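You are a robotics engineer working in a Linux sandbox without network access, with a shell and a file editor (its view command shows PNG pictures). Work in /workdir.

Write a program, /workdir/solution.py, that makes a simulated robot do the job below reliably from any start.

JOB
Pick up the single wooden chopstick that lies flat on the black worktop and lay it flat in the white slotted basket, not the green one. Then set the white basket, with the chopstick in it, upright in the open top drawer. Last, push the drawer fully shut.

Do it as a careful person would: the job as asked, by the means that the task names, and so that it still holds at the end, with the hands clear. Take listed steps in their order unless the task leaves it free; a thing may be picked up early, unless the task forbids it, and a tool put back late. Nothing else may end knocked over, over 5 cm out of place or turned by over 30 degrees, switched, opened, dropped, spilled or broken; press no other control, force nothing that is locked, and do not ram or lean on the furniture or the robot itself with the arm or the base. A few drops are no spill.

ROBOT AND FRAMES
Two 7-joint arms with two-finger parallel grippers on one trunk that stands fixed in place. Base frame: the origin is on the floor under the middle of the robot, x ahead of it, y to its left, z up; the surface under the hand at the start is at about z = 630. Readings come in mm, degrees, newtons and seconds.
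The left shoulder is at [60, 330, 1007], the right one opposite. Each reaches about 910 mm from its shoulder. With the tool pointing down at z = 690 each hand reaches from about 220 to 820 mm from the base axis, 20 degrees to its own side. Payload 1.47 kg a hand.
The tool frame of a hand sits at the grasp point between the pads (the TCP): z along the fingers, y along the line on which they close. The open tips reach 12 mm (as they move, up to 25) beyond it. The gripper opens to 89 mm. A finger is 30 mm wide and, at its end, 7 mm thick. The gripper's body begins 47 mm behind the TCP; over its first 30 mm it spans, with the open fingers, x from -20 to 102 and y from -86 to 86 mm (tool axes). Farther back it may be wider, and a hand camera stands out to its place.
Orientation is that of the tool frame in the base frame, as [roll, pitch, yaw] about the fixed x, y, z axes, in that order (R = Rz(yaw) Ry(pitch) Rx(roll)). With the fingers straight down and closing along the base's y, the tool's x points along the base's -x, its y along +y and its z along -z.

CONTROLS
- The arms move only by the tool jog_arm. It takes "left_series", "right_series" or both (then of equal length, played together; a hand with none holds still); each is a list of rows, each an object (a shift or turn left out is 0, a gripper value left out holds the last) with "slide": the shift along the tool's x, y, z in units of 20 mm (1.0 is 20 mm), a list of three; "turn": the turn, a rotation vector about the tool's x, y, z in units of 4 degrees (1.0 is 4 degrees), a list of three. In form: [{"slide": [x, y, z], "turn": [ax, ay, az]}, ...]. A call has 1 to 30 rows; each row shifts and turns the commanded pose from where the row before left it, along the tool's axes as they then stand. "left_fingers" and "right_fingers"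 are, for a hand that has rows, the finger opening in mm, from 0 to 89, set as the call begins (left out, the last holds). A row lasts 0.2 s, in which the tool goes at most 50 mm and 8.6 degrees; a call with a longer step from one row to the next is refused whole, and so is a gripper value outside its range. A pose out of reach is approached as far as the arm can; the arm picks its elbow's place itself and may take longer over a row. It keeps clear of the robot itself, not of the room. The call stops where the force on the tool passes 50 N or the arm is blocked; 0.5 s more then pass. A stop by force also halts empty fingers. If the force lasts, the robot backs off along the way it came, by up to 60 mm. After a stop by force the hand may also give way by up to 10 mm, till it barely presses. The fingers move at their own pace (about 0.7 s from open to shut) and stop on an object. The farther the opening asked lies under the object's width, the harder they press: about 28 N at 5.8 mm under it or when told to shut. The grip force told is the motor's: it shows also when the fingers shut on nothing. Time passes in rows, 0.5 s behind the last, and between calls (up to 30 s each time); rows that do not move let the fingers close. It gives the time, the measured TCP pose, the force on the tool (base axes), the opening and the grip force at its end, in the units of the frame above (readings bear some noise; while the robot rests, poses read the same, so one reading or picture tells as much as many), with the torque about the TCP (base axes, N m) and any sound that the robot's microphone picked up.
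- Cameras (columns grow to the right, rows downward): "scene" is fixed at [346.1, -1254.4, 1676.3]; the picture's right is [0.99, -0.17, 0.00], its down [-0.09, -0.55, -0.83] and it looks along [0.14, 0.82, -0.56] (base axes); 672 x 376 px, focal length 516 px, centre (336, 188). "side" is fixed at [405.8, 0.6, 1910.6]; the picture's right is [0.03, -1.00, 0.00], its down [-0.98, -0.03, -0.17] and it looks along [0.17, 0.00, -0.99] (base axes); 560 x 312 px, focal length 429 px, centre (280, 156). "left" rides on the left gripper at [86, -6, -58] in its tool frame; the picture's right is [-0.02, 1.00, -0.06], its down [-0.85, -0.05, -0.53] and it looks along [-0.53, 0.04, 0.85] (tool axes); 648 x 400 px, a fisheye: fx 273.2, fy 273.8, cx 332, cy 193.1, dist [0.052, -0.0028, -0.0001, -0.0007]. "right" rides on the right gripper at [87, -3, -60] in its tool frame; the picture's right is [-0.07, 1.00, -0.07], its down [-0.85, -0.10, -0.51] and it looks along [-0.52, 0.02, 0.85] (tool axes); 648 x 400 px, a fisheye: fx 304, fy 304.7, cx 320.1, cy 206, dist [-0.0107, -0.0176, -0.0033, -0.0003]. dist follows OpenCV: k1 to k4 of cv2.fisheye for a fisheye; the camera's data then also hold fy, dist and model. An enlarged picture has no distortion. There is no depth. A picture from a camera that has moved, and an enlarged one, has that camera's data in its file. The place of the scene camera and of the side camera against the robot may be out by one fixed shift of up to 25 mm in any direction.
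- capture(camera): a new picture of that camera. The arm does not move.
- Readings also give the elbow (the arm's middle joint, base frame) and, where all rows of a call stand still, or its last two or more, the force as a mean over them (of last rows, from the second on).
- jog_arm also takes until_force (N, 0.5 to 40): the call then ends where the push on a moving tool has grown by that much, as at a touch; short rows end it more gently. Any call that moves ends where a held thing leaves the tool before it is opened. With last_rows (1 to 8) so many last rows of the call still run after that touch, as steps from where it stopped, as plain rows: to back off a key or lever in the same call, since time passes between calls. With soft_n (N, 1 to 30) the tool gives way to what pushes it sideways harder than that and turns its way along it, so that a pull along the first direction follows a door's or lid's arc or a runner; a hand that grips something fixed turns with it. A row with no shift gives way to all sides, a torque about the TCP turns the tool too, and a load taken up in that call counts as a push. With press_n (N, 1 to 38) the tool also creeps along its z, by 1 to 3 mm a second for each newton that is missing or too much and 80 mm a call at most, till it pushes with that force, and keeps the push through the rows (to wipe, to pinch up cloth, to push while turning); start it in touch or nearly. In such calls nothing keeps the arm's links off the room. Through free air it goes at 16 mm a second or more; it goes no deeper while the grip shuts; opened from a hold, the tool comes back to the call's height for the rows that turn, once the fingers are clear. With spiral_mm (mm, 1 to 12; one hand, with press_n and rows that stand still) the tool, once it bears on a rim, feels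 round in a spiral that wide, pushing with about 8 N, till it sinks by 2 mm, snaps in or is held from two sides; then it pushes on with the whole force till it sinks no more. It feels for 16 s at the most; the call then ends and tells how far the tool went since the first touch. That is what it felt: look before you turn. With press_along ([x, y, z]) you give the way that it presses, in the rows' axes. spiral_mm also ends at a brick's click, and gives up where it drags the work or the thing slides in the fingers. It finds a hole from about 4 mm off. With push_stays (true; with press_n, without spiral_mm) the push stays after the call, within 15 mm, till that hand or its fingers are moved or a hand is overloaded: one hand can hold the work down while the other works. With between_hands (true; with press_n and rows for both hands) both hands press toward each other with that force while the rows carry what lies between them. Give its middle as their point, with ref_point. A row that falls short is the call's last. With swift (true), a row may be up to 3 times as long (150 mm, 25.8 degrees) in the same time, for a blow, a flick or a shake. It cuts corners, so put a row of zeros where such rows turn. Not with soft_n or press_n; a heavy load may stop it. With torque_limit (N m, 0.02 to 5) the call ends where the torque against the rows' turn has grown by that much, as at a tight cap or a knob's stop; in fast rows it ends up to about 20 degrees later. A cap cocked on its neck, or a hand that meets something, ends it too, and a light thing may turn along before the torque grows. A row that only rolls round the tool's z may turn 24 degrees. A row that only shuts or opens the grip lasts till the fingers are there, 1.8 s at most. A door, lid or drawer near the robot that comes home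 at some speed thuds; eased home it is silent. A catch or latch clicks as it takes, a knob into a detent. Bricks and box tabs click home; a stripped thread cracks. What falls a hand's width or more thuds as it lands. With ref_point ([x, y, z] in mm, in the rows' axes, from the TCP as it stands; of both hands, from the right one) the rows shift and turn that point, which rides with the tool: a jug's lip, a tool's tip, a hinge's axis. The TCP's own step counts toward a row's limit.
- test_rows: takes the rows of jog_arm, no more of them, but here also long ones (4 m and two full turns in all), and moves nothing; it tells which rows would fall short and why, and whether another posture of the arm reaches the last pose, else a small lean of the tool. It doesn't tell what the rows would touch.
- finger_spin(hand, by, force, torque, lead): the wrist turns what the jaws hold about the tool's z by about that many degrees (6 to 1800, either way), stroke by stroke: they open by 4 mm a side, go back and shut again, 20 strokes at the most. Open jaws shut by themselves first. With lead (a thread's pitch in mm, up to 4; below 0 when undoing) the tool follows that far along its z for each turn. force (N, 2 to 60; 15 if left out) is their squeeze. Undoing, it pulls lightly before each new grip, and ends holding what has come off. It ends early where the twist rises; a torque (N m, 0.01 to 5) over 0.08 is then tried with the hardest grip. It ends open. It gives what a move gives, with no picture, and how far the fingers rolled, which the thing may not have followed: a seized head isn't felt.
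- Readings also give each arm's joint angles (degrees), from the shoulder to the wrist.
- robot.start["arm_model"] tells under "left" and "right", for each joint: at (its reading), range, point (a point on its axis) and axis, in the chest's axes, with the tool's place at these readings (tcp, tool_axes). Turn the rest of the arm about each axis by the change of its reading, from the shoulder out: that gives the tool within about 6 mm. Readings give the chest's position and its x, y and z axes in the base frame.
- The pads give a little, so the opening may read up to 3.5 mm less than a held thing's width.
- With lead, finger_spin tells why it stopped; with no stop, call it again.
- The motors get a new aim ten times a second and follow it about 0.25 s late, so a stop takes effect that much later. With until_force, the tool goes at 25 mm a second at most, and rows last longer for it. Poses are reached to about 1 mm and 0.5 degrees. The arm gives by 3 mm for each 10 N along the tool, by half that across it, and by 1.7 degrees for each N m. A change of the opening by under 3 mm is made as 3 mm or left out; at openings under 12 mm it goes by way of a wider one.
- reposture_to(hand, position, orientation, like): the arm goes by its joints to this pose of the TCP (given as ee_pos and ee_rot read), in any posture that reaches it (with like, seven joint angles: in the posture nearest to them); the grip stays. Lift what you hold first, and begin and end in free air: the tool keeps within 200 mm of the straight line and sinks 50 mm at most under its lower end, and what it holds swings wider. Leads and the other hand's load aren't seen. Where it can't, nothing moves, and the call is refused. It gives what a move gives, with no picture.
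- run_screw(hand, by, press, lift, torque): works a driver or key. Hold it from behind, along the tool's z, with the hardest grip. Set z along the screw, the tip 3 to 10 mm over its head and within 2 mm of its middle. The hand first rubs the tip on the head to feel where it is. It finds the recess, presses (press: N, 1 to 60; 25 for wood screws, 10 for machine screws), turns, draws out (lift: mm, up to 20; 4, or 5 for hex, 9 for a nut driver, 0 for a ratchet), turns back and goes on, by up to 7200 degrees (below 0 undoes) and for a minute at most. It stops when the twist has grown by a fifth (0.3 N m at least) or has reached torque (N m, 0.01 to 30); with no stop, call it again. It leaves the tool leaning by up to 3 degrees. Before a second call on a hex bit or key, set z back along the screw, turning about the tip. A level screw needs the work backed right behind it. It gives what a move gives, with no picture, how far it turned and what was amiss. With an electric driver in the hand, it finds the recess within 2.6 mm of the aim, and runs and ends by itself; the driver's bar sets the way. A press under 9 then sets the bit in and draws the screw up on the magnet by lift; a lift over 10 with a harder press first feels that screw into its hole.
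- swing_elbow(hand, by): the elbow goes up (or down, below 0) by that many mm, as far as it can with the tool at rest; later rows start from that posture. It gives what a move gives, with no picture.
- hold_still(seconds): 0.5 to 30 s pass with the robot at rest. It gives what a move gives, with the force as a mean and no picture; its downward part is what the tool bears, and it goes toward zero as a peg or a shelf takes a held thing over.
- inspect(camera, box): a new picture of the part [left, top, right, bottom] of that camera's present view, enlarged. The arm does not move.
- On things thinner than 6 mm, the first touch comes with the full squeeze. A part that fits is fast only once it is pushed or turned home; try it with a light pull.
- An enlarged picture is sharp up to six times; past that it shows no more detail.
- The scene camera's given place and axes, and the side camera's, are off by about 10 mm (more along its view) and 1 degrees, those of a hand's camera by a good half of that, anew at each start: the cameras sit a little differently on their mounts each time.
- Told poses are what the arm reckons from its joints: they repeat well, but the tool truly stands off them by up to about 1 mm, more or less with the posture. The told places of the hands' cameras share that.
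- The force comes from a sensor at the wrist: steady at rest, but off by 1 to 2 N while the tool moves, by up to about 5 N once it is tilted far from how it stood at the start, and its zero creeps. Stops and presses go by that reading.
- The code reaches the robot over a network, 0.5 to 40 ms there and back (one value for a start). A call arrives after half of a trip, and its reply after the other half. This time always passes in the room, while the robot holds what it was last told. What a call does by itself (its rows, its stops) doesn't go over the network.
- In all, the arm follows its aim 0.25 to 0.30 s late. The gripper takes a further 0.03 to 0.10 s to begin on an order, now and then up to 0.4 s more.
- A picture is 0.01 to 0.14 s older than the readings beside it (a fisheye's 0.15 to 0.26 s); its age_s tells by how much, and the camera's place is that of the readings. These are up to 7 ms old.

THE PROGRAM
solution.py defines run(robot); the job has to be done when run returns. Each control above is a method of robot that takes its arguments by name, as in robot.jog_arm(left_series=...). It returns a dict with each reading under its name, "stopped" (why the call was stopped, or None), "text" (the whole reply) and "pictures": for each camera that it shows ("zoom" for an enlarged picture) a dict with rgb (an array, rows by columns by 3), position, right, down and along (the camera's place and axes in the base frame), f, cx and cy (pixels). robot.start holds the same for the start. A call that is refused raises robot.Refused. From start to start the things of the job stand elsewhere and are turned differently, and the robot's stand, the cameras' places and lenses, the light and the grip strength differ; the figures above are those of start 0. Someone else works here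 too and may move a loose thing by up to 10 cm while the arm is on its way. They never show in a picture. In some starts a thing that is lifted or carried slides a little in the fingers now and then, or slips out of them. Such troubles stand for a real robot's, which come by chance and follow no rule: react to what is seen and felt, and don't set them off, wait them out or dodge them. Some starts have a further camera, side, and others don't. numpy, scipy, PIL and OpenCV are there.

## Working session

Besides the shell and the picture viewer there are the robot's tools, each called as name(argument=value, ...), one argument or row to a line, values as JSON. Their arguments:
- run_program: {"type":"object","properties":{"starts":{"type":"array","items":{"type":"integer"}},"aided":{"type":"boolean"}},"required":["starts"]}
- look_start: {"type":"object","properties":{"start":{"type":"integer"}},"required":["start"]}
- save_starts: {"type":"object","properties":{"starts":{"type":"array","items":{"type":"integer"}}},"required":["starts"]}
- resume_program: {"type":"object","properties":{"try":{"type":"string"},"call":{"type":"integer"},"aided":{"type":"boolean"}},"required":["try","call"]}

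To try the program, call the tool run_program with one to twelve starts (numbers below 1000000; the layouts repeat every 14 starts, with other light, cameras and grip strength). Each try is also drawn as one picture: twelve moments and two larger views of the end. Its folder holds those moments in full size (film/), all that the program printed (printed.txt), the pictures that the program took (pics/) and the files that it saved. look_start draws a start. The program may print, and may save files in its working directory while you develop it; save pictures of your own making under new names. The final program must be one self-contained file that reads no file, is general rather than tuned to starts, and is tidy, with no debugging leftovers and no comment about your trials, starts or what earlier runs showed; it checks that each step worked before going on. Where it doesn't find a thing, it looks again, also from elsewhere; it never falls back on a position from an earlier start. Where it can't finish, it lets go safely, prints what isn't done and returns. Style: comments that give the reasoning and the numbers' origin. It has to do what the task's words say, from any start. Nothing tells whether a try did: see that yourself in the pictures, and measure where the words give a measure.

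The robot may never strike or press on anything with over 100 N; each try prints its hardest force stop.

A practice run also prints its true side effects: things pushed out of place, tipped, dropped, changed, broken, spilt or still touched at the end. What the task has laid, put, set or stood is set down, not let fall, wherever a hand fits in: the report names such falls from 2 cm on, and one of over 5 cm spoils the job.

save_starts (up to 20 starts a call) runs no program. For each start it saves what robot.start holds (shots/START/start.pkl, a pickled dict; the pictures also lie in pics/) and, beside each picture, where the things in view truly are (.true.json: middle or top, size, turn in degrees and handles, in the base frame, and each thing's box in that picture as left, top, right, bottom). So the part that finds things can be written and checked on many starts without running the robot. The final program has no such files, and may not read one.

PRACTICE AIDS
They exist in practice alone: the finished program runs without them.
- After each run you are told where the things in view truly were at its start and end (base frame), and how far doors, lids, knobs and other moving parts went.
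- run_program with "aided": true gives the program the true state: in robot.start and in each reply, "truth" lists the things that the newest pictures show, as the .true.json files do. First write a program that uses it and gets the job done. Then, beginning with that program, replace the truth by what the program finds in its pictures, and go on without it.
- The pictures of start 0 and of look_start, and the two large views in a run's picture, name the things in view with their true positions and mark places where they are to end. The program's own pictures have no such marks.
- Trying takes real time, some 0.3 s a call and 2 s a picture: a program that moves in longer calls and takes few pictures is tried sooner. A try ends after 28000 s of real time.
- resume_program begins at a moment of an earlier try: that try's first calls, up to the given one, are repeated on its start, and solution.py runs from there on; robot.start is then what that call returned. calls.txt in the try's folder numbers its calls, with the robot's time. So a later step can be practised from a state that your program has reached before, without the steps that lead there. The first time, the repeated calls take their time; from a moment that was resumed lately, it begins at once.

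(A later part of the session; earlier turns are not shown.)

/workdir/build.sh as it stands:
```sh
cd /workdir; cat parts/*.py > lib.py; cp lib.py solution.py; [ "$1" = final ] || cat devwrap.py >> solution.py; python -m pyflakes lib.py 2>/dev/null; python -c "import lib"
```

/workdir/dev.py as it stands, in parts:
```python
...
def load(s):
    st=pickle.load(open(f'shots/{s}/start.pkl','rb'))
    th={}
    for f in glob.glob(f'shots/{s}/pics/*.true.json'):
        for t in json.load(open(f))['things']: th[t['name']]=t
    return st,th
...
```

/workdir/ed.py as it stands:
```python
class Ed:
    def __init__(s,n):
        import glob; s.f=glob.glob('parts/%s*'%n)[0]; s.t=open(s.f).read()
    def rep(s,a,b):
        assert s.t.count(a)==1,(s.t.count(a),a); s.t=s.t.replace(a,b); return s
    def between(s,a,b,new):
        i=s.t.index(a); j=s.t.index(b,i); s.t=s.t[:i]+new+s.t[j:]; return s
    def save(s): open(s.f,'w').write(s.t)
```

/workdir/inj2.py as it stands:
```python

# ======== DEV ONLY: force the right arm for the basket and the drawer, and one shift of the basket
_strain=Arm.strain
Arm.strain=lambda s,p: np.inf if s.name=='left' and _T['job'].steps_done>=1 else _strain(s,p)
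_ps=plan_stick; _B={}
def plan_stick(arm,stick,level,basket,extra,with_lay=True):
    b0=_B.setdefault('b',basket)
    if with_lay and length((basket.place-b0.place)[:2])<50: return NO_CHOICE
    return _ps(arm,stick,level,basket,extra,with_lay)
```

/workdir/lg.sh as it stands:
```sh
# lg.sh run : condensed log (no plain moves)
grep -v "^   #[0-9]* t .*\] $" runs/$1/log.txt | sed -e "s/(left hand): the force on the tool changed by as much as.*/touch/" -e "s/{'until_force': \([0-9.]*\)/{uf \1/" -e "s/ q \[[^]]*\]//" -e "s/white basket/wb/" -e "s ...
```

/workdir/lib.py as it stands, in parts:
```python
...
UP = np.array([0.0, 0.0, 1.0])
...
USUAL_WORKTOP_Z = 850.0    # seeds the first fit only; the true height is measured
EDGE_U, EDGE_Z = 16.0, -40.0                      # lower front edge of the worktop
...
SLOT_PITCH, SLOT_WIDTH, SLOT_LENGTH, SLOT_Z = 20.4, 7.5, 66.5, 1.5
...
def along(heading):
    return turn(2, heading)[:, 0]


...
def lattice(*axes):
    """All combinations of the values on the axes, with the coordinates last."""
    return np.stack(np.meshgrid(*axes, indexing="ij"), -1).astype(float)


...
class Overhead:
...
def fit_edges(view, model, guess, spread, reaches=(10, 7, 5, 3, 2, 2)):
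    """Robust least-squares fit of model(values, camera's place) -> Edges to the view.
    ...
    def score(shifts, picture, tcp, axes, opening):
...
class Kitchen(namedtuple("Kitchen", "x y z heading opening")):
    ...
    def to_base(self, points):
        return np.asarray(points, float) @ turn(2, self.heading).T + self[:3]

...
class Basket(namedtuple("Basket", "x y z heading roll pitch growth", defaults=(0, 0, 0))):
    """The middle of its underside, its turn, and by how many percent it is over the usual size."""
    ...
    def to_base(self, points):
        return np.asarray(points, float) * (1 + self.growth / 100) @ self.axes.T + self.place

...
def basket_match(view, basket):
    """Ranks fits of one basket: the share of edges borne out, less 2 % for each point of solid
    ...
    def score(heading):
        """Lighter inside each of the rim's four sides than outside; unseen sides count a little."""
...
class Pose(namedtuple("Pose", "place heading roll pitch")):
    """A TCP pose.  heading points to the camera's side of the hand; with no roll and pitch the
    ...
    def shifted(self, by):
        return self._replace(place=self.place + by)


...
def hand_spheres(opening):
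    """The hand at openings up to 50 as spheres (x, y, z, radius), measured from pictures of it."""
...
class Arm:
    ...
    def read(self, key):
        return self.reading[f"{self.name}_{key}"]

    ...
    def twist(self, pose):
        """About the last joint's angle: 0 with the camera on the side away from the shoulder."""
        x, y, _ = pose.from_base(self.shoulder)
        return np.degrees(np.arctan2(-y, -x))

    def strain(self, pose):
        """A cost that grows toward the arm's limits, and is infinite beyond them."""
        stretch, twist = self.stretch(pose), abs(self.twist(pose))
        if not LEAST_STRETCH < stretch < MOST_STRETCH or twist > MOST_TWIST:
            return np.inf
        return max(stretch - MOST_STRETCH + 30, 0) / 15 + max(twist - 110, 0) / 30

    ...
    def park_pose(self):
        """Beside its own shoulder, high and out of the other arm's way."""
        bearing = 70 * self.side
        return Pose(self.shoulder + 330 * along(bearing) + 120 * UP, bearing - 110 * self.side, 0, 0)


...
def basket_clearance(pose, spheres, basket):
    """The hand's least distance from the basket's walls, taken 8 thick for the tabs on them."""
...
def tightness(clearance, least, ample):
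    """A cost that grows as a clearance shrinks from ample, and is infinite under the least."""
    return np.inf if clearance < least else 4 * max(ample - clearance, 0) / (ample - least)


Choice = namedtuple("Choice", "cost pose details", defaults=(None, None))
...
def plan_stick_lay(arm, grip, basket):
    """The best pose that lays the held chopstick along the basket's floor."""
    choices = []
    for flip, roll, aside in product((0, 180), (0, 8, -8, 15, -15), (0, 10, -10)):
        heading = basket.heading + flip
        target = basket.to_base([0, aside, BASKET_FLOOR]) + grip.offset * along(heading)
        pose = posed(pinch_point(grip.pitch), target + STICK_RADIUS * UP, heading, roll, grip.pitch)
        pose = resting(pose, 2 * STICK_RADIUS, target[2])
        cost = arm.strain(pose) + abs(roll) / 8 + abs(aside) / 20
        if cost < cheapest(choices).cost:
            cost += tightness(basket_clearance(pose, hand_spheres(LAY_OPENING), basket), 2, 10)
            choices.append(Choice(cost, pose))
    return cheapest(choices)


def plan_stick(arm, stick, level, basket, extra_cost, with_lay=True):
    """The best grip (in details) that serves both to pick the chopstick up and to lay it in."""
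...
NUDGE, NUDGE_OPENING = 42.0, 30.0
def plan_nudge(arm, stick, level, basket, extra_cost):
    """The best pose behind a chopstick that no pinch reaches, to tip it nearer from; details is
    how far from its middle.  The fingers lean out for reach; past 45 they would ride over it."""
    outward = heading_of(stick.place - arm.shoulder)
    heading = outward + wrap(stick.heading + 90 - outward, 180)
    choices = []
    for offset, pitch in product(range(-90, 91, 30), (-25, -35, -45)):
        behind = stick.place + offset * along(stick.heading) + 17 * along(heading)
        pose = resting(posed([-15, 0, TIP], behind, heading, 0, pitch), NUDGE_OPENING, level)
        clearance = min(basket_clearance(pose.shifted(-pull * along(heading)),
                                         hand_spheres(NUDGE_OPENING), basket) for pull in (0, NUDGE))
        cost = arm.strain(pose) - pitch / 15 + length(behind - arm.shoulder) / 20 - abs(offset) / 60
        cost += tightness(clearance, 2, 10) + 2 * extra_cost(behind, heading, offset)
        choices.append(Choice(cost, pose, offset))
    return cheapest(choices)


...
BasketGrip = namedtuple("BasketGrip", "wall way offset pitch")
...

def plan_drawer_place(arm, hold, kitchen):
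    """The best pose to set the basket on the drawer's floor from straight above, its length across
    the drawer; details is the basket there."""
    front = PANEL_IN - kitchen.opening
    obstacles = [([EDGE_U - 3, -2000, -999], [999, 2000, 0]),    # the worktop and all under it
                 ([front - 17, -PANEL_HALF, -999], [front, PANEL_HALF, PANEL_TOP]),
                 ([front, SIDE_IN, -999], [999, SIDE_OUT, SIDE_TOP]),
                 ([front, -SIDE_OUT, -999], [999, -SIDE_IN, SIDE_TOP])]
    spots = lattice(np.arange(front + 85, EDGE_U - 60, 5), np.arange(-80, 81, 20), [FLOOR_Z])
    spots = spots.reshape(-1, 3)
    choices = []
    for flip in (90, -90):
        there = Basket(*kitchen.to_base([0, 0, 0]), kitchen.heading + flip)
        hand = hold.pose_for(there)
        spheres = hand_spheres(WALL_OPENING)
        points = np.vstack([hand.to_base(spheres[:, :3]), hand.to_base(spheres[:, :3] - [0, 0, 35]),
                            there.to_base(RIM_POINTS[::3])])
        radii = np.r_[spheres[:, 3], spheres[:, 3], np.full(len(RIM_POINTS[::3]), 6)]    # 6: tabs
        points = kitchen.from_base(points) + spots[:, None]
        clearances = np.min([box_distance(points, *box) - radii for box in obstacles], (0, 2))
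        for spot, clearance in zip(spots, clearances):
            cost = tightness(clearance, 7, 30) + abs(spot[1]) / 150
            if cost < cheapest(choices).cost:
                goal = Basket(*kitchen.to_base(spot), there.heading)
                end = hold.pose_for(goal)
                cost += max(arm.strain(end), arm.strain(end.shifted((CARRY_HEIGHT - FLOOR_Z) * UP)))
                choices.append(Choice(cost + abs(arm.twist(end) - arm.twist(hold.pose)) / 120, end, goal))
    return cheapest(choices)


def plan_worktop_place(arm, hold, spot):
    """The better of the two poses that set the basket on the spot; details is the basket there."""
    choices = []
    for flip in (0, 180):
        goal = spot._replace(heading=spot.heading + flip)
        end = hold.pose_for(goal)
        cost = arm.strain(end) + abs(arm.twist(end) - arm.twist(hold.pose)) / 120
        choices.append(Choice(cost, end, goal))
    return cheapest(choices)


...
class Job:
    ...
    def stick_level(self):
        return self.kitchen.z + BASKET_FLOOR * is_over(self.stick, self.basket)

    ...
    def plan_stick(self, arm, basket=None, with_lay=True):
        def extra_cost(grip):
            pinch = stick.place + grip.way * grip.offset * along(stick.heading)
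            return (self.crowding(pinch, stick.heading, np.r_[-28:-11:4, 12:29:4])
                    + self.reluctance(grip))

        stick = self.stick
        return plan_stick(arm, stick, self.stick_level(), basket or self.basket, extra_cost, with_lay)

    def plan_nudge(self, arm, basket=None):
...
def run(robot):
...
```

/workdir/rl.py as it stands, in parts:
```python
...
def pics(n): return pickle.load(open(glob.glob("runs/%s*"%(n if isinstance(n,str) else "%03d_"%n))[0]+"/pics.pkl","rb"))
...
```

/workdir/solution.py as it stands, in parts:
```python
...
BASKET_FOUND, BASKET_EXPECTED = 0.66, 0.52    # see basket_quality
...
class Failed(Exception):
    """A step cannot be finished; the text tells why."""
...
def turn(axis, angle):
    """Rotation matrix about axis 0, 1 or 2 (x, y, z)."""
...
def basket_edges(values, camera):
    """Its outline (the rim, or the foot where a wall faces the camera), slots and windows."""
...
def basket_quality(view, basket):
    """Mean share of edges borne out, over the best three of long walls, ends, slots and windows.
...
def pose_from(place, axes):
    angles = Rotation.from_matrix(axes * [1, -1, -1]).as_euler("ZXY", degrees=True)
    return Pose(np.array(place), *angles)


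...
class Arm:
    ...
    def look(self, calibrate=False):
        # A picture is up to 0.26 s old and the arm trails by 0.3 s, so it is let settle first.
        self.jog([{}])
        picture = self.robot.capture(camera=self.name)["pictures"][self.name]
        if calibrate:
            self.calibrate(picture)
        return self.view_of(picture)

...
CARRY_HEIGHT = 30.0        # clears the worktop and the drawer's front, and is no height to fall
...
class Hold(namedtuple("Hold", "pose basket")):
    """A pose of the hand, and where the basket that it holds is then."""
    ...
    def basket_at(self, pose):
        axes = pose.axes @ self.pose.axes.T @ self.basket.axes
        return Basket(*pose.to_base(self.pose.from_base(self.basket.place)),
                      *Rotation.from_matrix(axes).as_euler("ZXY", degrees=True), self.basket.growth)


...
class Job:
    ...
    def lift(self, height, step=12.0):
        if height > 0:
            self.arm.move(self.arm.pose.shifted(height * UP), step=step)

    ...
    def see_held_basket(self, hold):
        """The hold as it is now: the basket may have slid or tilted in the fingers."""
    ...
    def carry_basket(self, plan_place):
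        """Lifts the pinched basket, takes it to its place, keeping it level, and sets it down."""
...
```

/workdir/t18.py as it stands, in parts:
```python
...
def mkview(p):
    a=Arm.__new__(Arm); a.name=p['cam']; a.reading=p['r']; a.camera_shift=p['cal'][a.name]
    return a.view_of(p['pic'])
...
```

```bash
cd /workdir && cat > t19.py <<'EOF'
import sys,glob,pickle,re,numpy as np
from multiprocessing import Pool
from lib import *
from t18 import mkview
def one(run):
    try: L=open(run+'/log.txt').read().split('\n'); P=pickle.load(open(run+'/pics.pkl','rb'))
    except Exception: return []
    out=[]; last=None; n=0; g=''
    for l in L:
        m=re.search(r'PIC (\d+)',l)
        if m: last=int(m[1])
        if l.startswith('hover_over_basket ->'): n=0; g=re.search(r'BasketGrip(\(.*?\))',l)[1]
        if l.startswith('see_held_basket ->'):
            n+=1
            if n>1: continue
            e,b=[Basket(*eval(x)) for x in re.findall(r'Basket(\(.*?\))',l)]
            v=mkview(P[last])
            sc=[]
            for k in range(-5,6):
                c=Basket(*b.to_base([k*SLOT_PITCH,0,0]),*b[3:])
                c=Basket(*fit_edges(v,basket_edges,c,(3,3,3,1,1,2,0),(7,5,3,3)))
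                sc.append(basket_match(v,c))
            sc=np.array(sc); o=np.delete(sc,5)
            out.append('%s %d %s own %.2f margin %.2f best k %d'%(run[5:],last,g,sc[5],sc[5]-o.max(),sc.argmax()-5))
    return out
if __name__=='__main__':
    runs=sorted(sum((glob.glob('runs/%s*'%a) for a in sys.argv[1:]),[]))
    with Pool(4) as pool:
        for o in pool.imap(one,runs):
            for l in o: print(l)
EOF
python t19.py 028 027 026 025 024 022
```

```text
022_start12 21 (90,1,-20,0) own 0.84 margin 0.22 best k 0
022_start14 9 (90,1,0,-20) own 0.84 margin 0.18 best k 0
022_start15 8 (270,1,0,-20) own 0.79 margin 0.16 best k 0
022_start16 10 (270,1,0,0) own 0.87 margin 0.21 best k 0
022_start17 8 (90,1,0,0) own 0.83 margin 0.23 best k 0
022_start18 9 (90,1,0,0) own 0.92 margin 0.21 best k 0
022_start19 8 (270,-1,0,0) own 0.72 margin 0.12 best k 0
022_start26 9 (90,1,-20,0) own 0.88 margin 0.26 best k 0
024_start12 10 (90,1,0,0) own 0.88 margin 0.21 best k 0
024_start20 8 (270,-1,-20,-20) own 0.91 margin 0.17 best k 0
024_start21 8 (180,-1,0,0) own 0.90 margin 0.28 best k 0
024_start22 8 (90,1,0,0) own 0.94 margin 0.16 best k 0
024_start23 8 (270,-1,0,0) own 0.87 margin 0.18 best k 0
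024_start24 8 (0,-1,0,0) own 0.91 margin 0.18 best k 0
024_start25 8 (90,1,-20,-20) own 0.90 margin 0.18 best k 0
024_start27 8 (90,1,0,0) own 0.88 margin 0.17 best k 0
024_start29 8 (270,1,0,-20) own 0.87 margin 0.22 best k 0
024_start40 9 (90,1,-20,0) own 0.87 margin 0.21 best k 0
025_start28 8 (90,1,0,-20) own 0.85 margin 0.24 best k 0
025_start28 16 (90,1,-20,-20) own 0.84 margin 0.27 best k 0
025_start35 8 (180,-1,0,0) own 0.86 margin 0.28 best k 0
025_start36 12 (90,1,0,0) own 0.90 margin 0.29 best k 0
026_start30 7 (270,1,0,0) own 0.84 margin 0.20 best k 0
026_start32 11 (90,1,0,0) own 0.82 margin 0.19 best k 0
026_start36 9 (90,1,0,0) own 0.86 margin 0.27 best k 0
026_start37 9 (270,-1,0,0) own 0.76 margin 0.15 best k 0
027_start30 8 (270,1,0,0) own 0.89 margin 0.23 best k 0
027_start30 16 (90,-1,0,0) own 0.79 margin 0.16 best k 0
027_start32 9 (90,1,0,0) own 0.90 margin 0.23 best k 0
027_start36 8 (90,1,0,0) own 0.93 margin 0.25 best k 0
027_start37 8 (270,-1,0,0) own 0.81 margin 0.15 best k 0
027_start37 22 (90,1,0,0) own 0.75 margin 0.18 best k 0
028_start17 2 (90,1,0,0) own 0.92 margin 0.32 best k 0
028_start17 13 (90,-1,0,0) own 0.88 margin 0.23 best k 0
028_start22 2 (90,1,0,0) own 0.59 margin -0.32 best k -2
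028_start22 7 (90,1,0,0) own 0.94 margin 0.32 best k 0
028_start22 18 (90,-1,0,0) own 0.91 margin 0.20 best k 0
028_start25 10 (90,-1,0,10) own 0.87 margin 0.15 best k 0
```

```bash
cd /workdir && cat > e32.py <<'EOF'
from ed import Ed
e=Ed('60')
e.between("    def see_held_basket(self, hold):","    def carry_basket(",
'''    def see_held_basket(self, hold, slots=0):
        """The hold as it is now: the basket may have slid or tilted in the fingers, and may be up
        to so many slots along from where it was."""
        view, pose = self.arm.look(), self.arm.pose
        if not self.arm.holds:
            raise Failed("the basket slipped out of the fingers")

        def slid(values):
            """A pinched wall can only shift and turn in the plane of the pads."""
            axes = pose.axes @ turn(1, values[3])
            return hold.basket_at(pose_from(pose.to_base(values[:3]), axes))

        def best_fit(seeds, reaches, rank):
            fits = [fit_edges(view, lambda values, camera: basket_edges(slid(values), camera),
                              seed, [8, 1, 8, 6], reaches) for seed in seeds]
            return max(fits, key=lambda fit: rank(view, slid(fit)))

        rough = best_fit(product((0, -10, 10), [0], (0, 10), (0, -8, 8)), (24, 16, 10, 7, 5, 3, 3),
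                         basket_quality)
        slot = np.r_[SLOT_PITCH * slid(rough).axes[:, 0] @ pose.axes, 0]
        seeds = [rough + count * slot for count in range(-slots, slots + 1)]
        basket = slid(best_fit(seeds, (7, 5, 3, 3), basket_match))
        return Hold(pose, basket) if basket_quality(view, basket) > BASKET_EXPECTED else hold

''')
e.rep('''        self.lift(CARRY_HEIGHT, 8)
        hold = self.see_held_basket(hold)
''','''        self.lift(CARRY_HEIGHT, 8)
        hold = self.see_held_basket(hold, slots=5)    # it may have been moved as the hand came down
''')
e.save()
EOF
python e32.py; sh build.sh && cat inj2.py >> solution.py; sed -i 's/^Arm.strain=lambda.*$//' solution.py
```

```text
(no output)
```

run_program(
  starts=[22,25],
  aided=true,
)

```text
start 22: the program ran to its end; ended at 237 s after 125 calls; force stops 0; side effects: none; picture: runs/029_start22/film.png
truly, at the start (base frame, mm): chopstick middle [708.0, 196.0, 851.0], turned 164.0 degrees; white basket top [652.0, -79.0, 852.0], turned -85.0 degrees; slotted basket middle [656.0, -78.0, 872.0], turned -85.0 degrees; top drawer inside top [535.0, -276.0, 628.0], turned -95.0 degrees; top drawer middle [525.0, -275.0, 662.0], slid to 280.0 (shut 0.0, open 420.0)
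truly, at the end (base frame, mm): chopstick middle [756.0, -263.0, 635.0], turned 86.0 degrees; slotted basket middle [767.0, -262.0, 652.0], turned -94.0 degrees; top drawer middle [804.0, -297.0, 662.0], slid to -0.0 (shut 0.0, open 420.0)
truly, parts that move: top drawer slides from 0 (shut) to 420 (open) mm: 280 at the start, 0 to 280 on the way, -0 at the end; kitchen scale tare button slides from 0 (shut) to 2 (open) mm: -0 at the start, -0 to -0 on the way, -0 at the end
Done: the chopstick is in the white basket, and that is in the shut drawer.

start 25: the program ran to its end; ended at 215 s after 101 calls; force stops 0; side effects: none; picture: runs/029_start25/film.png
truly, at the start (base frame, mm): chopstick middle [763.0, 504.0, 845.0], turned -16.0 degrees; white basket top [749.0, -95.0, 845.0], turned -52.0 degrees; slotted basket middle [752.0, -92.0, 865.0], turned -52.0 degrees; top drawer inside top [594.0, -323.0, 621.0], turned -91.0 degrees; top drawer middle [583.0, -323.0, 655.0], slid to 280.0 (shut 0.0, open 420.0)
truly, at the end (base frame, mm): chopstick middle [778.0, -264.0, 629.0], turned -90.0 degrees; slotted basket middle [754.0, -265.0, 645.0], turned -91.0 degrees; top drawer middle [863.0, -328.0, 655.0], slid to -0.0 (shut 0.0, open 420.0)
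truly, parts that move: top drawer slides from 0 (shut) to 420 (open) mm: 280 at the start, -0 to 280 on the way, -0 at the end; kitchen scale tare button slides from 0 (shut) to 2 (open) mm: -0 at the start, -0 to -0 on the way, -0 at the end; middle drawer slides from 0 (shut) to 420 (open) mm: 0 at the start, 0 to 0 on the way, 0 at the end
Done: the chopstick is in the white basket, and that is in the shut drawer.
```

```bash
cd /workdir && python ev.py 029; sh lg.sh 029_start22 190 | sed -n 14,24p; sh lg.sh 029_start25 190 | tail -12
```

```text
029_start22 B(90,1,0,0) d5/0 d1/0 d0/0 t3 shift_basket B(90,1,0,0) d7/0 d0/0 d0/0 t3 shift_basket H(-10,-1,-20)r0 t1 -18 -18 t-0 -18 B(90,1,0,0) d7/0 d1/0 d1/0 t3 click
029_start25 B(0,1,0,-10) d2/0 d1/0 d0/0 t1 shift_basket H(-28,1,-80)r0 t4 -81 -80 t-0 -80.5 B(270,-1,-20,-30) d3/0 d0/0 d0/0 t-0 click
hover_over_basket -> (BasketGrip(90,1,0,0),Pose([598.2 -85.7 889.8],275.6,8.3,0))
   #14 PIC 2 (chopstick,[708. 196. 851.],164.0,(847.0,856.0)) (wb,[648. -79. 882.],-84.0,) tilt (0,0)
see_held_basket ->  exp B(650.3,-80.8,877.0,95.6,0.10,-0.00,2.00) got B(646.3,-80.8,879.9,95.6,0.10,0.32,2.00) q 0.83
   #18 PIC 3 (chopstick,[708. 196. 851.],164.0,(847.0,856.0)) (wb,[662. -32. 879.],-95.0,) tilt (0,0)
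see_held_basket ->  exp B(660.3,-32.9,877.3,85.3,0.10,0.32,2.00) got B(660.4,-32.8,876.8,85.3,0.10,0.36,2.00) q 0.79
   #21 PIC 4 (chopstick,[708. 196. 851.],164.0,(847.0,856.0)) (wb,[661. -32. 879.],-95.0,) tilt (1,0)
see_held_basket ->  exp B(659.4,-32.9,876.1,84.8,0.30,-0.14,2.00) got B(659.2,-33.0,876.5,84.8,0.30,-0.12,2.00) q 0.83
   #25 t 45.2 l 30 {uf 6.0} [612.3 -28.7 889.1] F [0.3 0.2 0.8] o 2.80 {'stopped': 'row 18 touch
touch_down -> 2.91
shift_basket -> None
best_arm -> Choice(35.6,None,None)
see_held_basket ->  exp B(467.6,-260.5,871.4,89.1,-0.01,-0.10,0.24) got B(467.8,-260.8,871.4,89.1,-0.01,-0.16,0.24) q 0.63
   #82 PIC 15 (wb,[ 467. -261.  656.],-91.0,) tilt (1)
see_held_basket ->  exp B(467.2,-260.7,651.5,89.1,-0.13,0.24,0.24) got B(467.2,-260.6,651.6,89.1,-0.13,0.13,0.24) q 0.84
   #86 t 162.0 l 30 {uf 6.0} [ 517.9 -227.3  667.4] F [ 0.5  0.1 -0.4] o 2.80 {'stopped': 'row 22 touch
touch_down -> -0.27
   #92 PIC 16 (wb,[ 467. -259.  625.],-91.0,) tilt (0)
find_stick -> Stick([ 482.6 -256.   628.5],-89.9,0.90)
basket_is_stowed -> True
best_arm -> Choice(3.4,Pose([306.2 -77.3 773.8],-1.05,0,-20.0),(240,0))
   #99 t 206.3 l 30 {uf 12} [615.8 -83.2 750.2] F [-1.3  1.5  0.2] o 0.00 {'stopped': 'row 28 touch
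shut_drawer -> None
go_on -> None
```

```bash
cd /workdir && sh build.sh && awk 'length>100{print FILENAME": "FNR": "length": "$0}' parts/*.py; python -m pyflakes lib.py; python -m pycodestyle --max-line-length=100 lib.py 2>&1 | head
```

```text
parts/20_view.py: 198: 101:         best = shifts[(sum(score(shifts, *shot) for shot in pictures) - doubt * (half > 2)).argmax()]
parts/30_things.py: 44: 102:     local = lattice(np.arange(238, 1200, 8.0), np.arange(-1100, 1101, 40), [USUAL_WORKTOP_Z + EDGE_Z])
parts/40_arm.py: 58: 103:     return np.vstack([lattice(xs, sorted({y, -y}), zs, [r]).reshape(-1, 4) for xs, y, zs, r in blocks])
parts/40_arm.py: 212: 101:         return Pose(self.shoulder + 330 * along(bearing) + 120 * UP, bearing - 110 * self.side, 0, 0)
parts/50_plan.py: 124: 101:                                          hand_spheres(NUDGE_OPENING), basket) for pull in (0, NUDGE))
parts/50_plan.py: 200: 106:                 choices.append(Choice(cost + abs(arm.twist(end) - arm.twist(hold.pose)) / 120, end, goal))
parts/50_plan.py: 251: 102:         cost = max(map(arm.strain, poses)) + tightness(room, 220, 330) + abs(v) / 100 + abs(skew) / 15
parts/60_job.py: 236: 102:         return plan_stick(arm, stick, self.stick_level(), basket or self.basket, extra_cost, with_lay)
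python3.13: No module named pycodestyle
python3.13: No module named pyflakes
```

```bash
cd /workdir && cat > e33.py <<'EOF'
from ed import Ed
Ed('20').rep('''        best = shifts[(sum(score(shifts, *shot) for shot in pictures) - doubt * (half > 2)).argmax()]
''','''        scores = sum(score(shifts, *shot) for shot in pictures)
        best = shifts[(scores - doubt * (half > 2)).argmax()]
''').save()
Ed('30').rep('''    local = lattice(np.arange(238, 1200, 8.0), np.arange(-1100, 1101, 40), [USUAL_WORKTOP_Z + EDGE_Z])
''','''    local = lattice(range(238, 1200, 8), range(-1100, 1101, 40), [USUAL_WORKTOP_Z + EDGE_Z])
''').save()
Ed('40').rep('''    return np.vstack([lattice(xs, sorted({y, -y}), zs, [r]).reshape(-1, 4) for xs, y, zs, r in blocks])
''','''    return np.vstack([lattice(xs, sorted({y, -y}), zs, [radius]).reshape(-1, 4)
                      for xs, y, zs, radius in blocks])
''').rep('''        bearing = 70 * self.side
        return Pose(self.shoulder + 330 * along(bearing) + 120 * UP, bearing - 110 * self.side, 0, 0)
''','''        return Pose(self.shoulder + 330 * along(70 * self.side) + 120 * UP, -40 * self.side, 0, 0)
''').save()
Ed('50').rep('''    choices = []
    for offset, pitch in product(range(-90, 91, 30), (-25, -35, -45)):''','''    spheres, choices = hand_spheres(NUDGE_OPENING), []
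    for offset, pitch in product(range(-90, 91, 30), (-25, -35, -45)):''').rep('''        clearance = min(basket_clearance(pose.shifted(-pull * along(heading)),
                                         hand_spheres(NUDGE_OPENING), basket) for pull in (0, NUDGE))
''','''        clearance = min(basket_clearance(pose.shifted(-pull * along(heading)), spheres, basket)
                        for pull in (0, NUDGE))
''').rep('''                choices.append(Choice(cost + abs(arm.twist(end) - arm.twist(hold.pose)) / 120, end, goal))
''','''                choices.append(Choice(cost + turning_cost(arm, hold.pose, end), end, goal))
''').rep('''        cost = arm.strain(end) + abs(arm.twist(end) - arm.twist(hold.pose)) / 120
        choices.append(Choice(cost, end, goal))
''','''        choices.append(Choice(arm.strain(end) + turning_cost(arm, hold.pose, end), end, goal))
''').rep('''def plan_drawer_place(''','''def turning_cost(arm, start, end):
    """The less the basket is swung round on its way, the less room it sweeps."""
    return abs(arm.twist(end) - arm.twist(start)) / 120


def plan_drawer_place(''').rep('''        cost = max(map(arm.strain, poses)) + tightness(room, 220, 330) + abs(v) / 100 + abs(skew) / 15
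        choices.append(Choice(cost, poses[0], (v, skew)))
''','''        cost = max(map(arm.strain, poses)) + tightness(room, 220, 330)
        choices.append(Choice(cost + abs(v) / 100 + abs(skew) / 15, poses[0], (v, skew)))
''').save()
Ed('60').rep('''        stick = self.stick
        return plan_stick(arm, stick, self.stick_level(), basket or self.basket, extra_cost, with_lay)
''','''        stick, basket = self.stick, basket or self.basket
        return plan_stick(arm, stick, self.stick_level(), basket, extra_cost, with_lay)
''').save()
EOF
python e33.py && sh build.sh && awk 'length>100{print FILENAME": "FNR": "length": "$0}' parts/*.py; cat > chk.py <<'EOF'
import ast,re,collections
src=open('lib.py').read(); t=ast.parse(src)
names=collections.Counter(re.findall(r'[A-Za-z_]\w*',src))
for n in ast.walk(t):
    if isinstance(n,(ast.FunctionDef,ast.ClassDef)):
        if names[n.name]<2 and n.name not in('run',): print('unused',n.name)
        if isinstance(n,ast.FunctionDef):
            loads={x.id for x in ast.walk(n) if isinstance(x,ast.Name) and isinstance(x.ctx,ast.Load)}
            for x in ast.walk(n):
                if isinstance(x,ast.Name) and isinstance(x.ctx,ast.Store) and x.id not in loads and x.id!='_': print('unused local',n.name,x.id)
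            for a in n.args.args:
                if a.arg not in loads and a.arg!='self': print('unused arg',n.name,a.arg)
            if not ast.get_docstring(n) and n.end_lineno-n.lineno>5: print('no doc',n.name)
for n in t.body:
    if isinstance(n,ast.Assign):
        for x in ast.walk(n):
            if isinstance(x,ast.Name) and isinstance(x.ctx,ast.Store) and names[x.id]<2: print('unused const',x.id)
print([ (i+1) for i,l in enumerate(src.split('\n')) if l!=l.rstrip()], len(re.findall(r'\n\n\n\n',src)), repr(src[-30:]))
for m in re.finditer(r'\n# -{20}',src): print(repr(src[m.start()-4:m.start()+3]),end=' ')
EOF
python chk.py
```

```text
no doc kitchen_edges
no doc run
no doc __init__
no doc project
no doc __init__
no doc score
no doc jog
no doc look
no doc __init__
no doc first_views
no doc plan_stick
no doc stick_into_basket
no doc basket_into_drawer
[] 0 'n(STEPS[job.steps_done:])}.")\n'
't)\n\n\n# ' 'st\n\n\n# ' 'ne\n\n\n# ' 'e)\n\n\n# ' ' 5\n\n\n# ' '0)\n\n\n# ' 's)\n\n\n# ' 
```

run_program(
  starts=[100,101,102,103,104,105,106,107,108,109,110,111],
)

```text
start 100: the program ran to its end; ended at 189 s after 85 calls; force stops 0; side effects: none; picture: runs/030_start100/film.png
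truly, at the start (base frame, mm): chopstick middle [170.0, 944.0, 844.0], turned -67.0 degrees; white basket top [379.0, 684.0, 845.0], turned 108.0 degrees; slotted basket middle [376.0, 683.0, 865.0], turned 108.0 degrees; top drawer inside top [657.0, 256.0, 621.0], turned -40.0 degrees; top drawer middle [650.0, 248.0, 655.0], slid to 280.0 (shut 0.0, open 420.0); kitchen scale tare button middle [228.0, 966.0, 860.0], slid to -0.0 (shut 0.0, open 2.0); kitchen scale middle [306.0, 1032.0, 850.0], turned -82.0 degrees
truly, at the end (base frame, mm): chopstick middle [804.0, 429.0, 628.0], turned 140.0 degrees; slotted basket middle [802.0, 428.0, 645.0], turned -41.0 degrees; top drawer middle [830.0, 462.0, 655.0], slid to -0.0 (shut 0.0, open 420.0)
truly, parts that move: top drawer slides from 0 (shut) to 420 (open) mm: 280 at the start, 0 to 280 on the way, -0 at the end; kitchen scale tare button slides from 0 (shut) to 2 (open) mm: -0 at the start, -0 to -0 on the way, -0 at the end; middle drawer slides from 0 (shut) to 420 (open) mm: 0 at the start, 0 to 0 on the way, 0 at the end
Done: the chopstick is in the white basket, and that is in the shut drawer.

start 101: the program ran to its end; ended at 179 s after 77 calls; force stops 0; side effects: none; picture: runs/030_start101/film.png
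truly, at the start (base frame, mm): chopstick middle [773.0, 308.0, 848.0], turned 27.0 degrees; white basket top [711.0, -12.0, 849.0], turned 65.0 degrees; slotted basket middle [708.0, -10.0, 869.0], turned 65.0 degrees; top drawer inside top [518.0, -257.0, 625.0], turned -93.0 degrees; top drawer middle [507.0, -256.0, 659.0], slid to 307.2 (shut 0.0, open 420.0)
truly, at the end (base frame, mm): chopstick middle [788.0, -276.0, 632.0], turned -96.0 degrees; slotted basket middle [774.0, -272.0, 649.0], turned 87.0 degrees; top drawer middle [814.0, -270.0, 659.0], slid to -0.0 (shut 0.0, open 420.0)
truly, parts that move: top drawer slides from 0 (shut) to 420 (open) mm: 307.2 at the start, 0 to 307.2 on the way, -0 at the end; kitchen scale tare button slides from 0 (shut) to 2 (open) mm: -0 at the start, -0 to -0 on the way, -0 at the end; crockery cupboard door turns from 0 (shut) to 92 (open) degrees: 0 at the start, 0 to 0 on the way, 0 at the end; middle drawer slides from 0 (shut) to 420 (open) mm: 0 at the start, 0 to 0 on the way, 0 at the end
Done: the chopstick is in the white basket, and that is in the shut drawer.

start 102: the program ran to its end; ended at 186 s after 84 calls; force stops 0; side effects: none; picture: runs/030_start102/film.png
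truly, at the start (base frame, mm): chopstick middle [417.0, 789.0, 843.0], turned -82.0 degrees; white basket top [678.0, 386.0, 844.0], turned -74.0 degrees; slotted basket middle [682.0, 387.0, 864.0], turned -74.0 degrees; top drawer inside top [695.0, 144.0, 620.0], turned -51.0 degrees; top drawer middle [687.0, 138.0, 654.0], slid to 294.7 (shut 0.0, open 420.0)
truly, at the end (base frame, mm): chopstick middle [898.0, 311.0, 627.0], turned -53.0 degrees; slotted basket middle [892.0, 305.0, 644.0], turned -51.0 degrees; top drawer middle [915.0, 324.0, 654.0], slid to -0.0 (shut 0.0, open 420.0)
truly, parts that move: top drawer slides from 0 (shut) to 420 (open) mm: 294.7 at the start, -0 to 294.7 on the way, -0 at the end; kitchen scale tare button slides from 0 (shut) to 2 (open) mm: -0 at the start, -0 to -0 on the way, -0 at the end; middle drawer slides from 0 (shut) to 420 (open) mm: 0 at the start, 0 to 0 on the way, 0 at the end
Done: the chopstick is in the white basket, and that is in the shut drawer.

start 103: the program ran to its end; ended at 167 s after 75 calls; force stops 0; side effects: none; picture: runs/030_start103/film.png
truly, at the start (base frame, mm): chopstick middle [547.0, 713.0, 849.0], turned -27.0 degrees; white basket top [518.0, 544.0, 849.0], turned -64.0 degrees; slotted basket middle [521.0, 545.0, 869.0], turned -64.0 degrees; top drawer inside top [625.0, 219.0, 625.0], turned -45.0 degrees; top drawer middle [618.0, 211.0, 659.0], slid to 304.4 (shut 0.0, open 420.0)
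truly, at the end (base frame, mm): chopstick middle [780.0, 371.0, 633.0], turned -47.0 degrees; slotted basket middle [775.0, 365.0, 649.0], turned -46.0 degrees; top drawer middle [833.0, 426.0, 659.0], slid to -0.0 (shut 0.0, open 420.0)
truly, parts that move: top drawer slides from 0 (shut) to 420 (open) mm: 304.4 at the start, -0 to 304.4 on the way, -0 at the end; kitchen scale tare button slides from 0 (shut) to 2 (open) mm: -0 at the start, -0 to -0 on the way, -0 at the end
Done: the chopstick is in the white basket, and that is in the shut drawer.

start 104: the program ran to its end; ended at 177 s after 77 calls; force stops 0; side effects: none; picture: runs/030_start104/film.png
truly, at the start (base frame, mm): chopstick middle [754.0, 427.0, 851.0], turned -82.0 degrees; white basket top [792.0, 22.0, 851.0], turned 176.0 degrees; slotted basket middle [791.0, 19.0, 871.0], turned 176.0 degrees; top drawer inside top [646.0, -249.0, 627.0], turned -88.0 degrees; top drawer middle [635.0, -249.0, 661.0], slid to 280.0 (shut 0.0, open 420.0)
truly, at the end (base frame, mm): chopstick middle [801.0, -160.0, 634.0], turned 92.0 degrees; white basket top [795.0, -162.0, 631.0], turned 92.0 degrees; slotted basket middle [792.0, -162.0, 651.0], turned 92.0 degrees; top drawer middle [915.0, -239.0, 661.0], slid to -0.0 (shut 0.0, open 420.0)
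truly, parts that move: top drawer slides from 0 (shut) to 420 (open) mm: 280 at the start, 0 to 280 on the way, -0 at the end; kitchen scale tare button slides from 0 (shut) to 2 (open) mm: -0 at the start, -0 to -0 on the way, -0 at the end
Done: the chopstick is in the white basket, and that is in the shut drawer.

start 105: the program ran to its end; ended at 174 s after 75 calls; force stops 0; side effects: none; picture: runs/030_start105/film.png
truly, at the start (base frame, mm): chopstick middle [749.0, 530.0, 860.0], turned 157.0 degrees; white basket top [791.0, 227.0, 860.0], turned -157.0 degrees; slotted basket middle [793.0, 224.0, 881.0], turned -157.0 degrees; top drawer inside top [660.0, -271.0, 637.0], turned -91.0 degrees; top drawer middle [650.0, -271.0, 670.0], slid to 254.6 (shut 0.0, open 420.0)
truly, at the end (base frame, mm): chopstick middle [796.0, -268.0, 644.0], turned 91.0 degrees; slotted basket middle [785.0, -271.0, 660.0], turned 89.0 degrees; top drawer middle [904.0, -274.0, 670.0], slid to -0.0 (shut 0.0, open 420.0)
truly, parts that move: top drawer slides from 0 (shut) to 420 (open) mm: 254.6 at the start, -0 to 254.6 on the way, -0 at the end; kitchen scale tare button slides from 0 (shut) to 2 (open) mm: -0 at the start, -0 to -0 on the way, -0 at the end
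Done: the chopstick is in the white basket, and that is in the shut drawer.

start 106: the program ran to its end; ended at 162 s after 72 calls; force stops 0; side effects: none; picture: runs/030_start106/film.png
truly, at the start (base frame, mm): chopstick middle [708.0, 196.0, 851.0], turned 164.0 degrees; white basket top [652.0, -79.0, 852.0], turned -85.0 degrees; slotted basket middle [656.0, -78.0, 872.0], turned -85.0 degrees; top drawer inside top [535.0, -276.0, 628.0], turned -95.0 degrees; top drawer middle [525.0, -275.0, 662.0], slid to 280.0 (shut 0.0, open 420.0)
truly, at the end (base frame, mm): chopstick middle [762.0, -275.0, 635.0], turned 86.0 degrees; slotted basket middle [761.0, -276.0, 652.0], turned -95.0 degrees; top drawer middle [804.0, -297.0, 662.0], slid to -0.0 (shut 0.0, open 420.0)
truly, parts that move: top drawer slides from 0 (shut) to 420 (open) mm: 280 at the start, -0 to 280 on the way, -0 at the end; kitchen scale tare button slides from 0 (shut) to 2 (open) mm: -0 at the start, -0 to -0 on the way, -0 at the end
Done: the chopstick is in the white basket, and that is in the shut drawer.

start 107: the program ran to its end; ended at 189 s after 84 calls; force stops 0; side effects: none; picture: runs/030_start107/film.png
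truly, at the start (base frame, mm): chopstick middle [360.0, 797.0, 846.0], turned -121.0 degrees; white basket top [531.0, 570.0, 847.0], turned -25.0 degrees; slotted basket middle [532.0, 573.0, 867.0], turned -25.0 degrees; top drawer inside top [653.0, 147.0, 623.0], turned -52.0 degrees; top drawer middle [644.0, 140.0, 657.0], slid to 304.0 (shut 0.0, open 420.0)
truly, at the end (base frame, mm): chopstick middle [824.0, 278.0, 630.0], turned 128.0 degrees; slotted basket middle [818.0, 275.0, 647.0], turned -52.0 degrees; top drawer middle [884.0, 327.0, 657.0], slid to -0.0 (shut 0.0, open 420.0)
truly, parts that move: top drawer slides from 0 (shut) to 420 (open) mm: 304 at the start, 0 to 304 on the way, -0 at the end; kitchen scale tare button slides from 0 (shut) to 2 (open) mm: -0 at the start, -0 to -0 on the way, -0 at the end; middle drawer slides from 0 (shut) to 420 (open) mm: 0 at the start, 0 to 0 on the way, 0 at the end
Done: the chopstick is in the white basket, and that is in the shut drawer.

start 108: the program ran to its end; ended at 163 s after 72 calls; force stops 0; side effects: none; picture: runs/030_start108/film.png
truly, at the start (base frame, mm): chopstick middle [857.0, 317.0, 850.0], turned 178.0 degrees; white basket top [757.0, -104.0, 851.0], turned -32.0 degrees; slotted basket middle [759.0, -101.0, 871.0], turned -32.0 degrees; top drawer inside top [612.0, -300.0, 627.0], turned -89.0 degrees; top drawer middle [601.0, -300.0, 661.0], slid to 269.3 (shut 0.0, open 420.0)
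truly, at the end (base frame, mm): chopstick middle [765.0, -294.0, 634.0], turned 91.0 degrees; slotted basket middle [763.0, -296.0, 651.0], turned -89.0 degrees; top drawer middle [870.0, -295.0, 661.0], slid to -0.0 (shut 0.0, open 420.0)
truly, parts that move: top drawer slides from 0 (shut) to 420 (open) mm: 269.3 at the start, 0 to 269.3 on the way, -0 at the end; kitchen scale tare button slides from 0 (shut) to 2 (open) mm: -0 at the start, -0 to -0 on the way, -0 at the end
Done: the chopstick is in the white basket, and that is in the shut drawer.

start 109: the program ran to its end; ended at 216 s after 107 calls; force stops 0; side effects: none; picture: runs/030_start109/film.png
truly, at the start (base frame, mm): chopstick middle [763.0, 504.0, 845.0], turned -16.0 degrees; white basket top [749.0, -95.0, 845.0], turned -52.0 degrees; slotted basket middle [752.0, -92.0, 865.0], turned -52.0 degrees; top drawer inside top [594.0, -323.0, 621.0], turned -91.0 degrees; top drawer middle [583.0, -323.0, 655.0], slid to 280.0 (shut 0.0, open 420.0)
truly, at the end (base frame, mm): chopstick middle [850.0, -312.0, 629.0], turned -92.0 degrees; slotted basket middle [817.0, -308.0, 645.0], turned -91.0 degrees; top drawer middle [863.0, -328.0, 655.0], slid to -0.0 (shut 0.0, open 420.0)
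truly, parts that move: top drawer slides from 0 (shut) to 420 (open) mm: 280 at the start, -0 to 280 on the way, -0 at the end; kitchen scale tare button slides from 0 (shut) to 2 (open) mm: -0 at the start, -0 to -0 on the way, -0 at the end; middle drawer slides from 0 (shut) to 420 (open) mm: 0 at the start, 0 to 0 on the way, 0 at the end
Trouble: the left arm was stopped: stopped in row 10 (left hand): the held thing left the tool; the commanded pose is now the measured one.
Done: the chopstick is in the white basket, and that is in the shut drawer.

start 110: the program ran to its end; ended at 202 s after 85 calls; force stops 0; side effects: none; picture: runs/030_start110/film.png
truly, at the start (base frame, mm): chopstick middle [850.0, 308.0, 855.0], turned 81.0 degrees; white basket top [768.0, 29.0, 855.0], turned 66.0 degrees; slotted basket middle [765.0, 31.0, 875.0], turned 66.0 degrees; top drawer inside top [603.0, -305.0, 631.0], turned -90.0 degrees; top drawer middle [593.0, -305.0, 665.0], slid to 261.6 (shut 0.0, open 420.0)
truly, at the end (base frame, mm): chopstick middle [802.0, -232.0, 638.0], turned 87.0 degrees; slotted basket middle [790.0, -234.0, 655.0], turned 89.0 degrees; top drawer middle [854.0, -307.0, 665.0], slid to -0.0 (shut 0.0, open 420.0)
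truly, parts that move: top drawer slides from 0 (shut) to 420 (open) mm: 261.6 at the start, 0 to 261.6 on the way, -0 at the end; kitchen scale tare button slides from 0 (shut) to 2 (open) mm: -0 at the start, -0 to -0 on the way, -0 at the end; middle drawer slides from 0 (shut) to 420 (open) mm: 0 at the start, 0 to 0 on the way, 0 at the end
Done: the chopstick is in the white basket, and that is in the shut drawer.

start 111: the program ran to its end; ended at 177 s after 76 calls; force stops 0; side effects: none; picture: runs/030_start111/film.png
truly, at the start (base frame, mm): chopstick middle [732.0, 389.0, 844.0], turned -57.0 degrees; white basket top [691.0, 204.0, 845.0], turned 171.0 degrees; slotted basket middle [690.0, 200.0, 865.0], turned 171.0 degrees; top drawer inside top [549.0, -307.0, 621.0], turned -88.0 degrees; top drawer middle [539.0, -307.0, 655.0], slid to 297.9 (shut 0.0, open 420.0)
truly, at the end (base frame, mm): chopstick middle [793.0, -222.0, 628.0], turned 91.0 degrees; slotted basket middle [786.0, -221.0, 645.0], turned 91.0 degrees; top drawer middle [836.0, -298.0, 655.0], slid to -0.0 (shut 0.0, open 420.0)
truly, parts that move: top drawer slides from 0 (shut) to 420 (open) mm: 297.9 at the start, 0 to 297.9 on the way, -0 at the end; kitchen scale tare button slides from 0 (shut) to 2 (open) mm: -0 at the start, -0 to -0 on the way, -0 at the end
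Done: the chopstick is in the white basket, and that is in the shut drawer.
```

```bash
cd /workdir && cp -r parts keep/parts_030; python ev.py 030; sh lg.sh 030_start109 200 | grep -B8 -A6 "held thing" | head -40
```

```text
030_start100 H(0,-1,0)r0 t6 H(0,-1,0)r0 t0 1 1 t0 1 B(270,1,0,0) d1/1 d0/0 d1/0 t-0 click
030_start101 H(0,1,-80)r0 t2 -78 -79 t-0 -77.5 B(90,1,0,0) d1/0 d1/0 d1/0 t1 click
030_start102 H(0,-1,0)r0 t-9 H(0,-1,0)r0 t-0 1 1 t-0 0.50 B(90,1,0,0) d2/1 d2/1 d8/0 t-0 click
030_start103 H(0,-1,-20)r0 t2 -20 -20 t-0 -20 B(270,-1,0,0) d2/0(q0.54) d3/0(q0.55) d1/0 t-0 click
030_start104 H(-28,-1,0)r-4.5 t2 t-0 -1 -1 t1 -1 B(270,-1,-20,-20) d2/0 d21/0(q0.54) d26/7 t-0 click
030_start105 H(-20,-1,0)r0 t1 -1 -0.50 t0 0 B(180,-1,0,0) d2/0 d0/0(q0.39) d1/0 t-1 click
030_start106 H(-20,-1,0)r0 t2 0.50 0.50 t-0 1.50 B(90,1,0,0) d2/0 d2/0 d5/0 t0 click
030_start107 H(0,-1,0)r0 t-10 H(0,-1,0)r0 t0 1 0 t-0 0 B(270,-1,0,0) d2/1 d0/0(q0.53) d1/1 t0 click
030_start108 H(-28,-1,-40)r0 t2 -41 -40 t-0 -41 B(0,-1,0,0) d2/0 d0/0(q0.57) d1/0 t-2 click
030_start109 H(-20,1,-80)r0 t2 -79.5 -79 t-0 -80 B(90,1,-20,-20) d1/0 [ row 10 (left hand): the held thing left the tool;] B(90,1,0,-20) d2/1 d14/0 d0/0 t-0 click
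030_start110 t2 nudge_stick H(0,1,-80)r-11.0 t2 t0 -80 -81 t-0 -80.5 B(90,1,-20,0) d3/0 d5/1 d6/3 t-0 click
030_start111 H(0,-1,0)r0 t-0 2 2 t-0 2 B(90,1,0,0) d4/0 d2/1 d1/1 t0 click
find_kitchen -> Kitchen(610.3,-322.0,838.0,-0.65,281.6)
measure_drawer -> None Kitchen(609.0,-321.4,841.0,-0.65,279.4)
best_arm -> Choice(2.07,Pose([ 690.6 -102.4  887.4],308.0,8.3,-20),BasketGrip(90,1,-20,-20))
   #40 PIC 7 tilt ()
see_basket -> True B(749.4,-92.2,841.0,128.0,,0.03) q 0.86
hover_over_basket -> (BasketGrip(90,1,-20,-20),Pose([ 690.7 -101.8  887.4],308.0,8.3,-20))
   #46 PIC 8 tilt ()
see_held_basket ->  exp B(748.8,-92.9,870.5,127.9,,0.03) got B(748.2,-93.3,870.7,127.9,-0.00,-0.30,0.03) q 0.81
   #48 t 90.0 l 23  [ 600.5 -168.3  917.2] F [ 0.1  0.4 -0.1] o 0.00 {'stopped': 'row 10 (left hand): the held thing left the tool; the commanded '}
go_on FAILED the left arm was stopped: stopped in row 10 (left hand): the held thing left the tool; the commanded pose is now the measured one
   #52 PIC 9 tilt ()
   #56 PIC 10 tilt ()
   #60 PIC 11 tilt ()
basket_is_stowed -> False
best_arm -> Choice(37.2,None,None)
   #64 PIC 12 tilt ()
```

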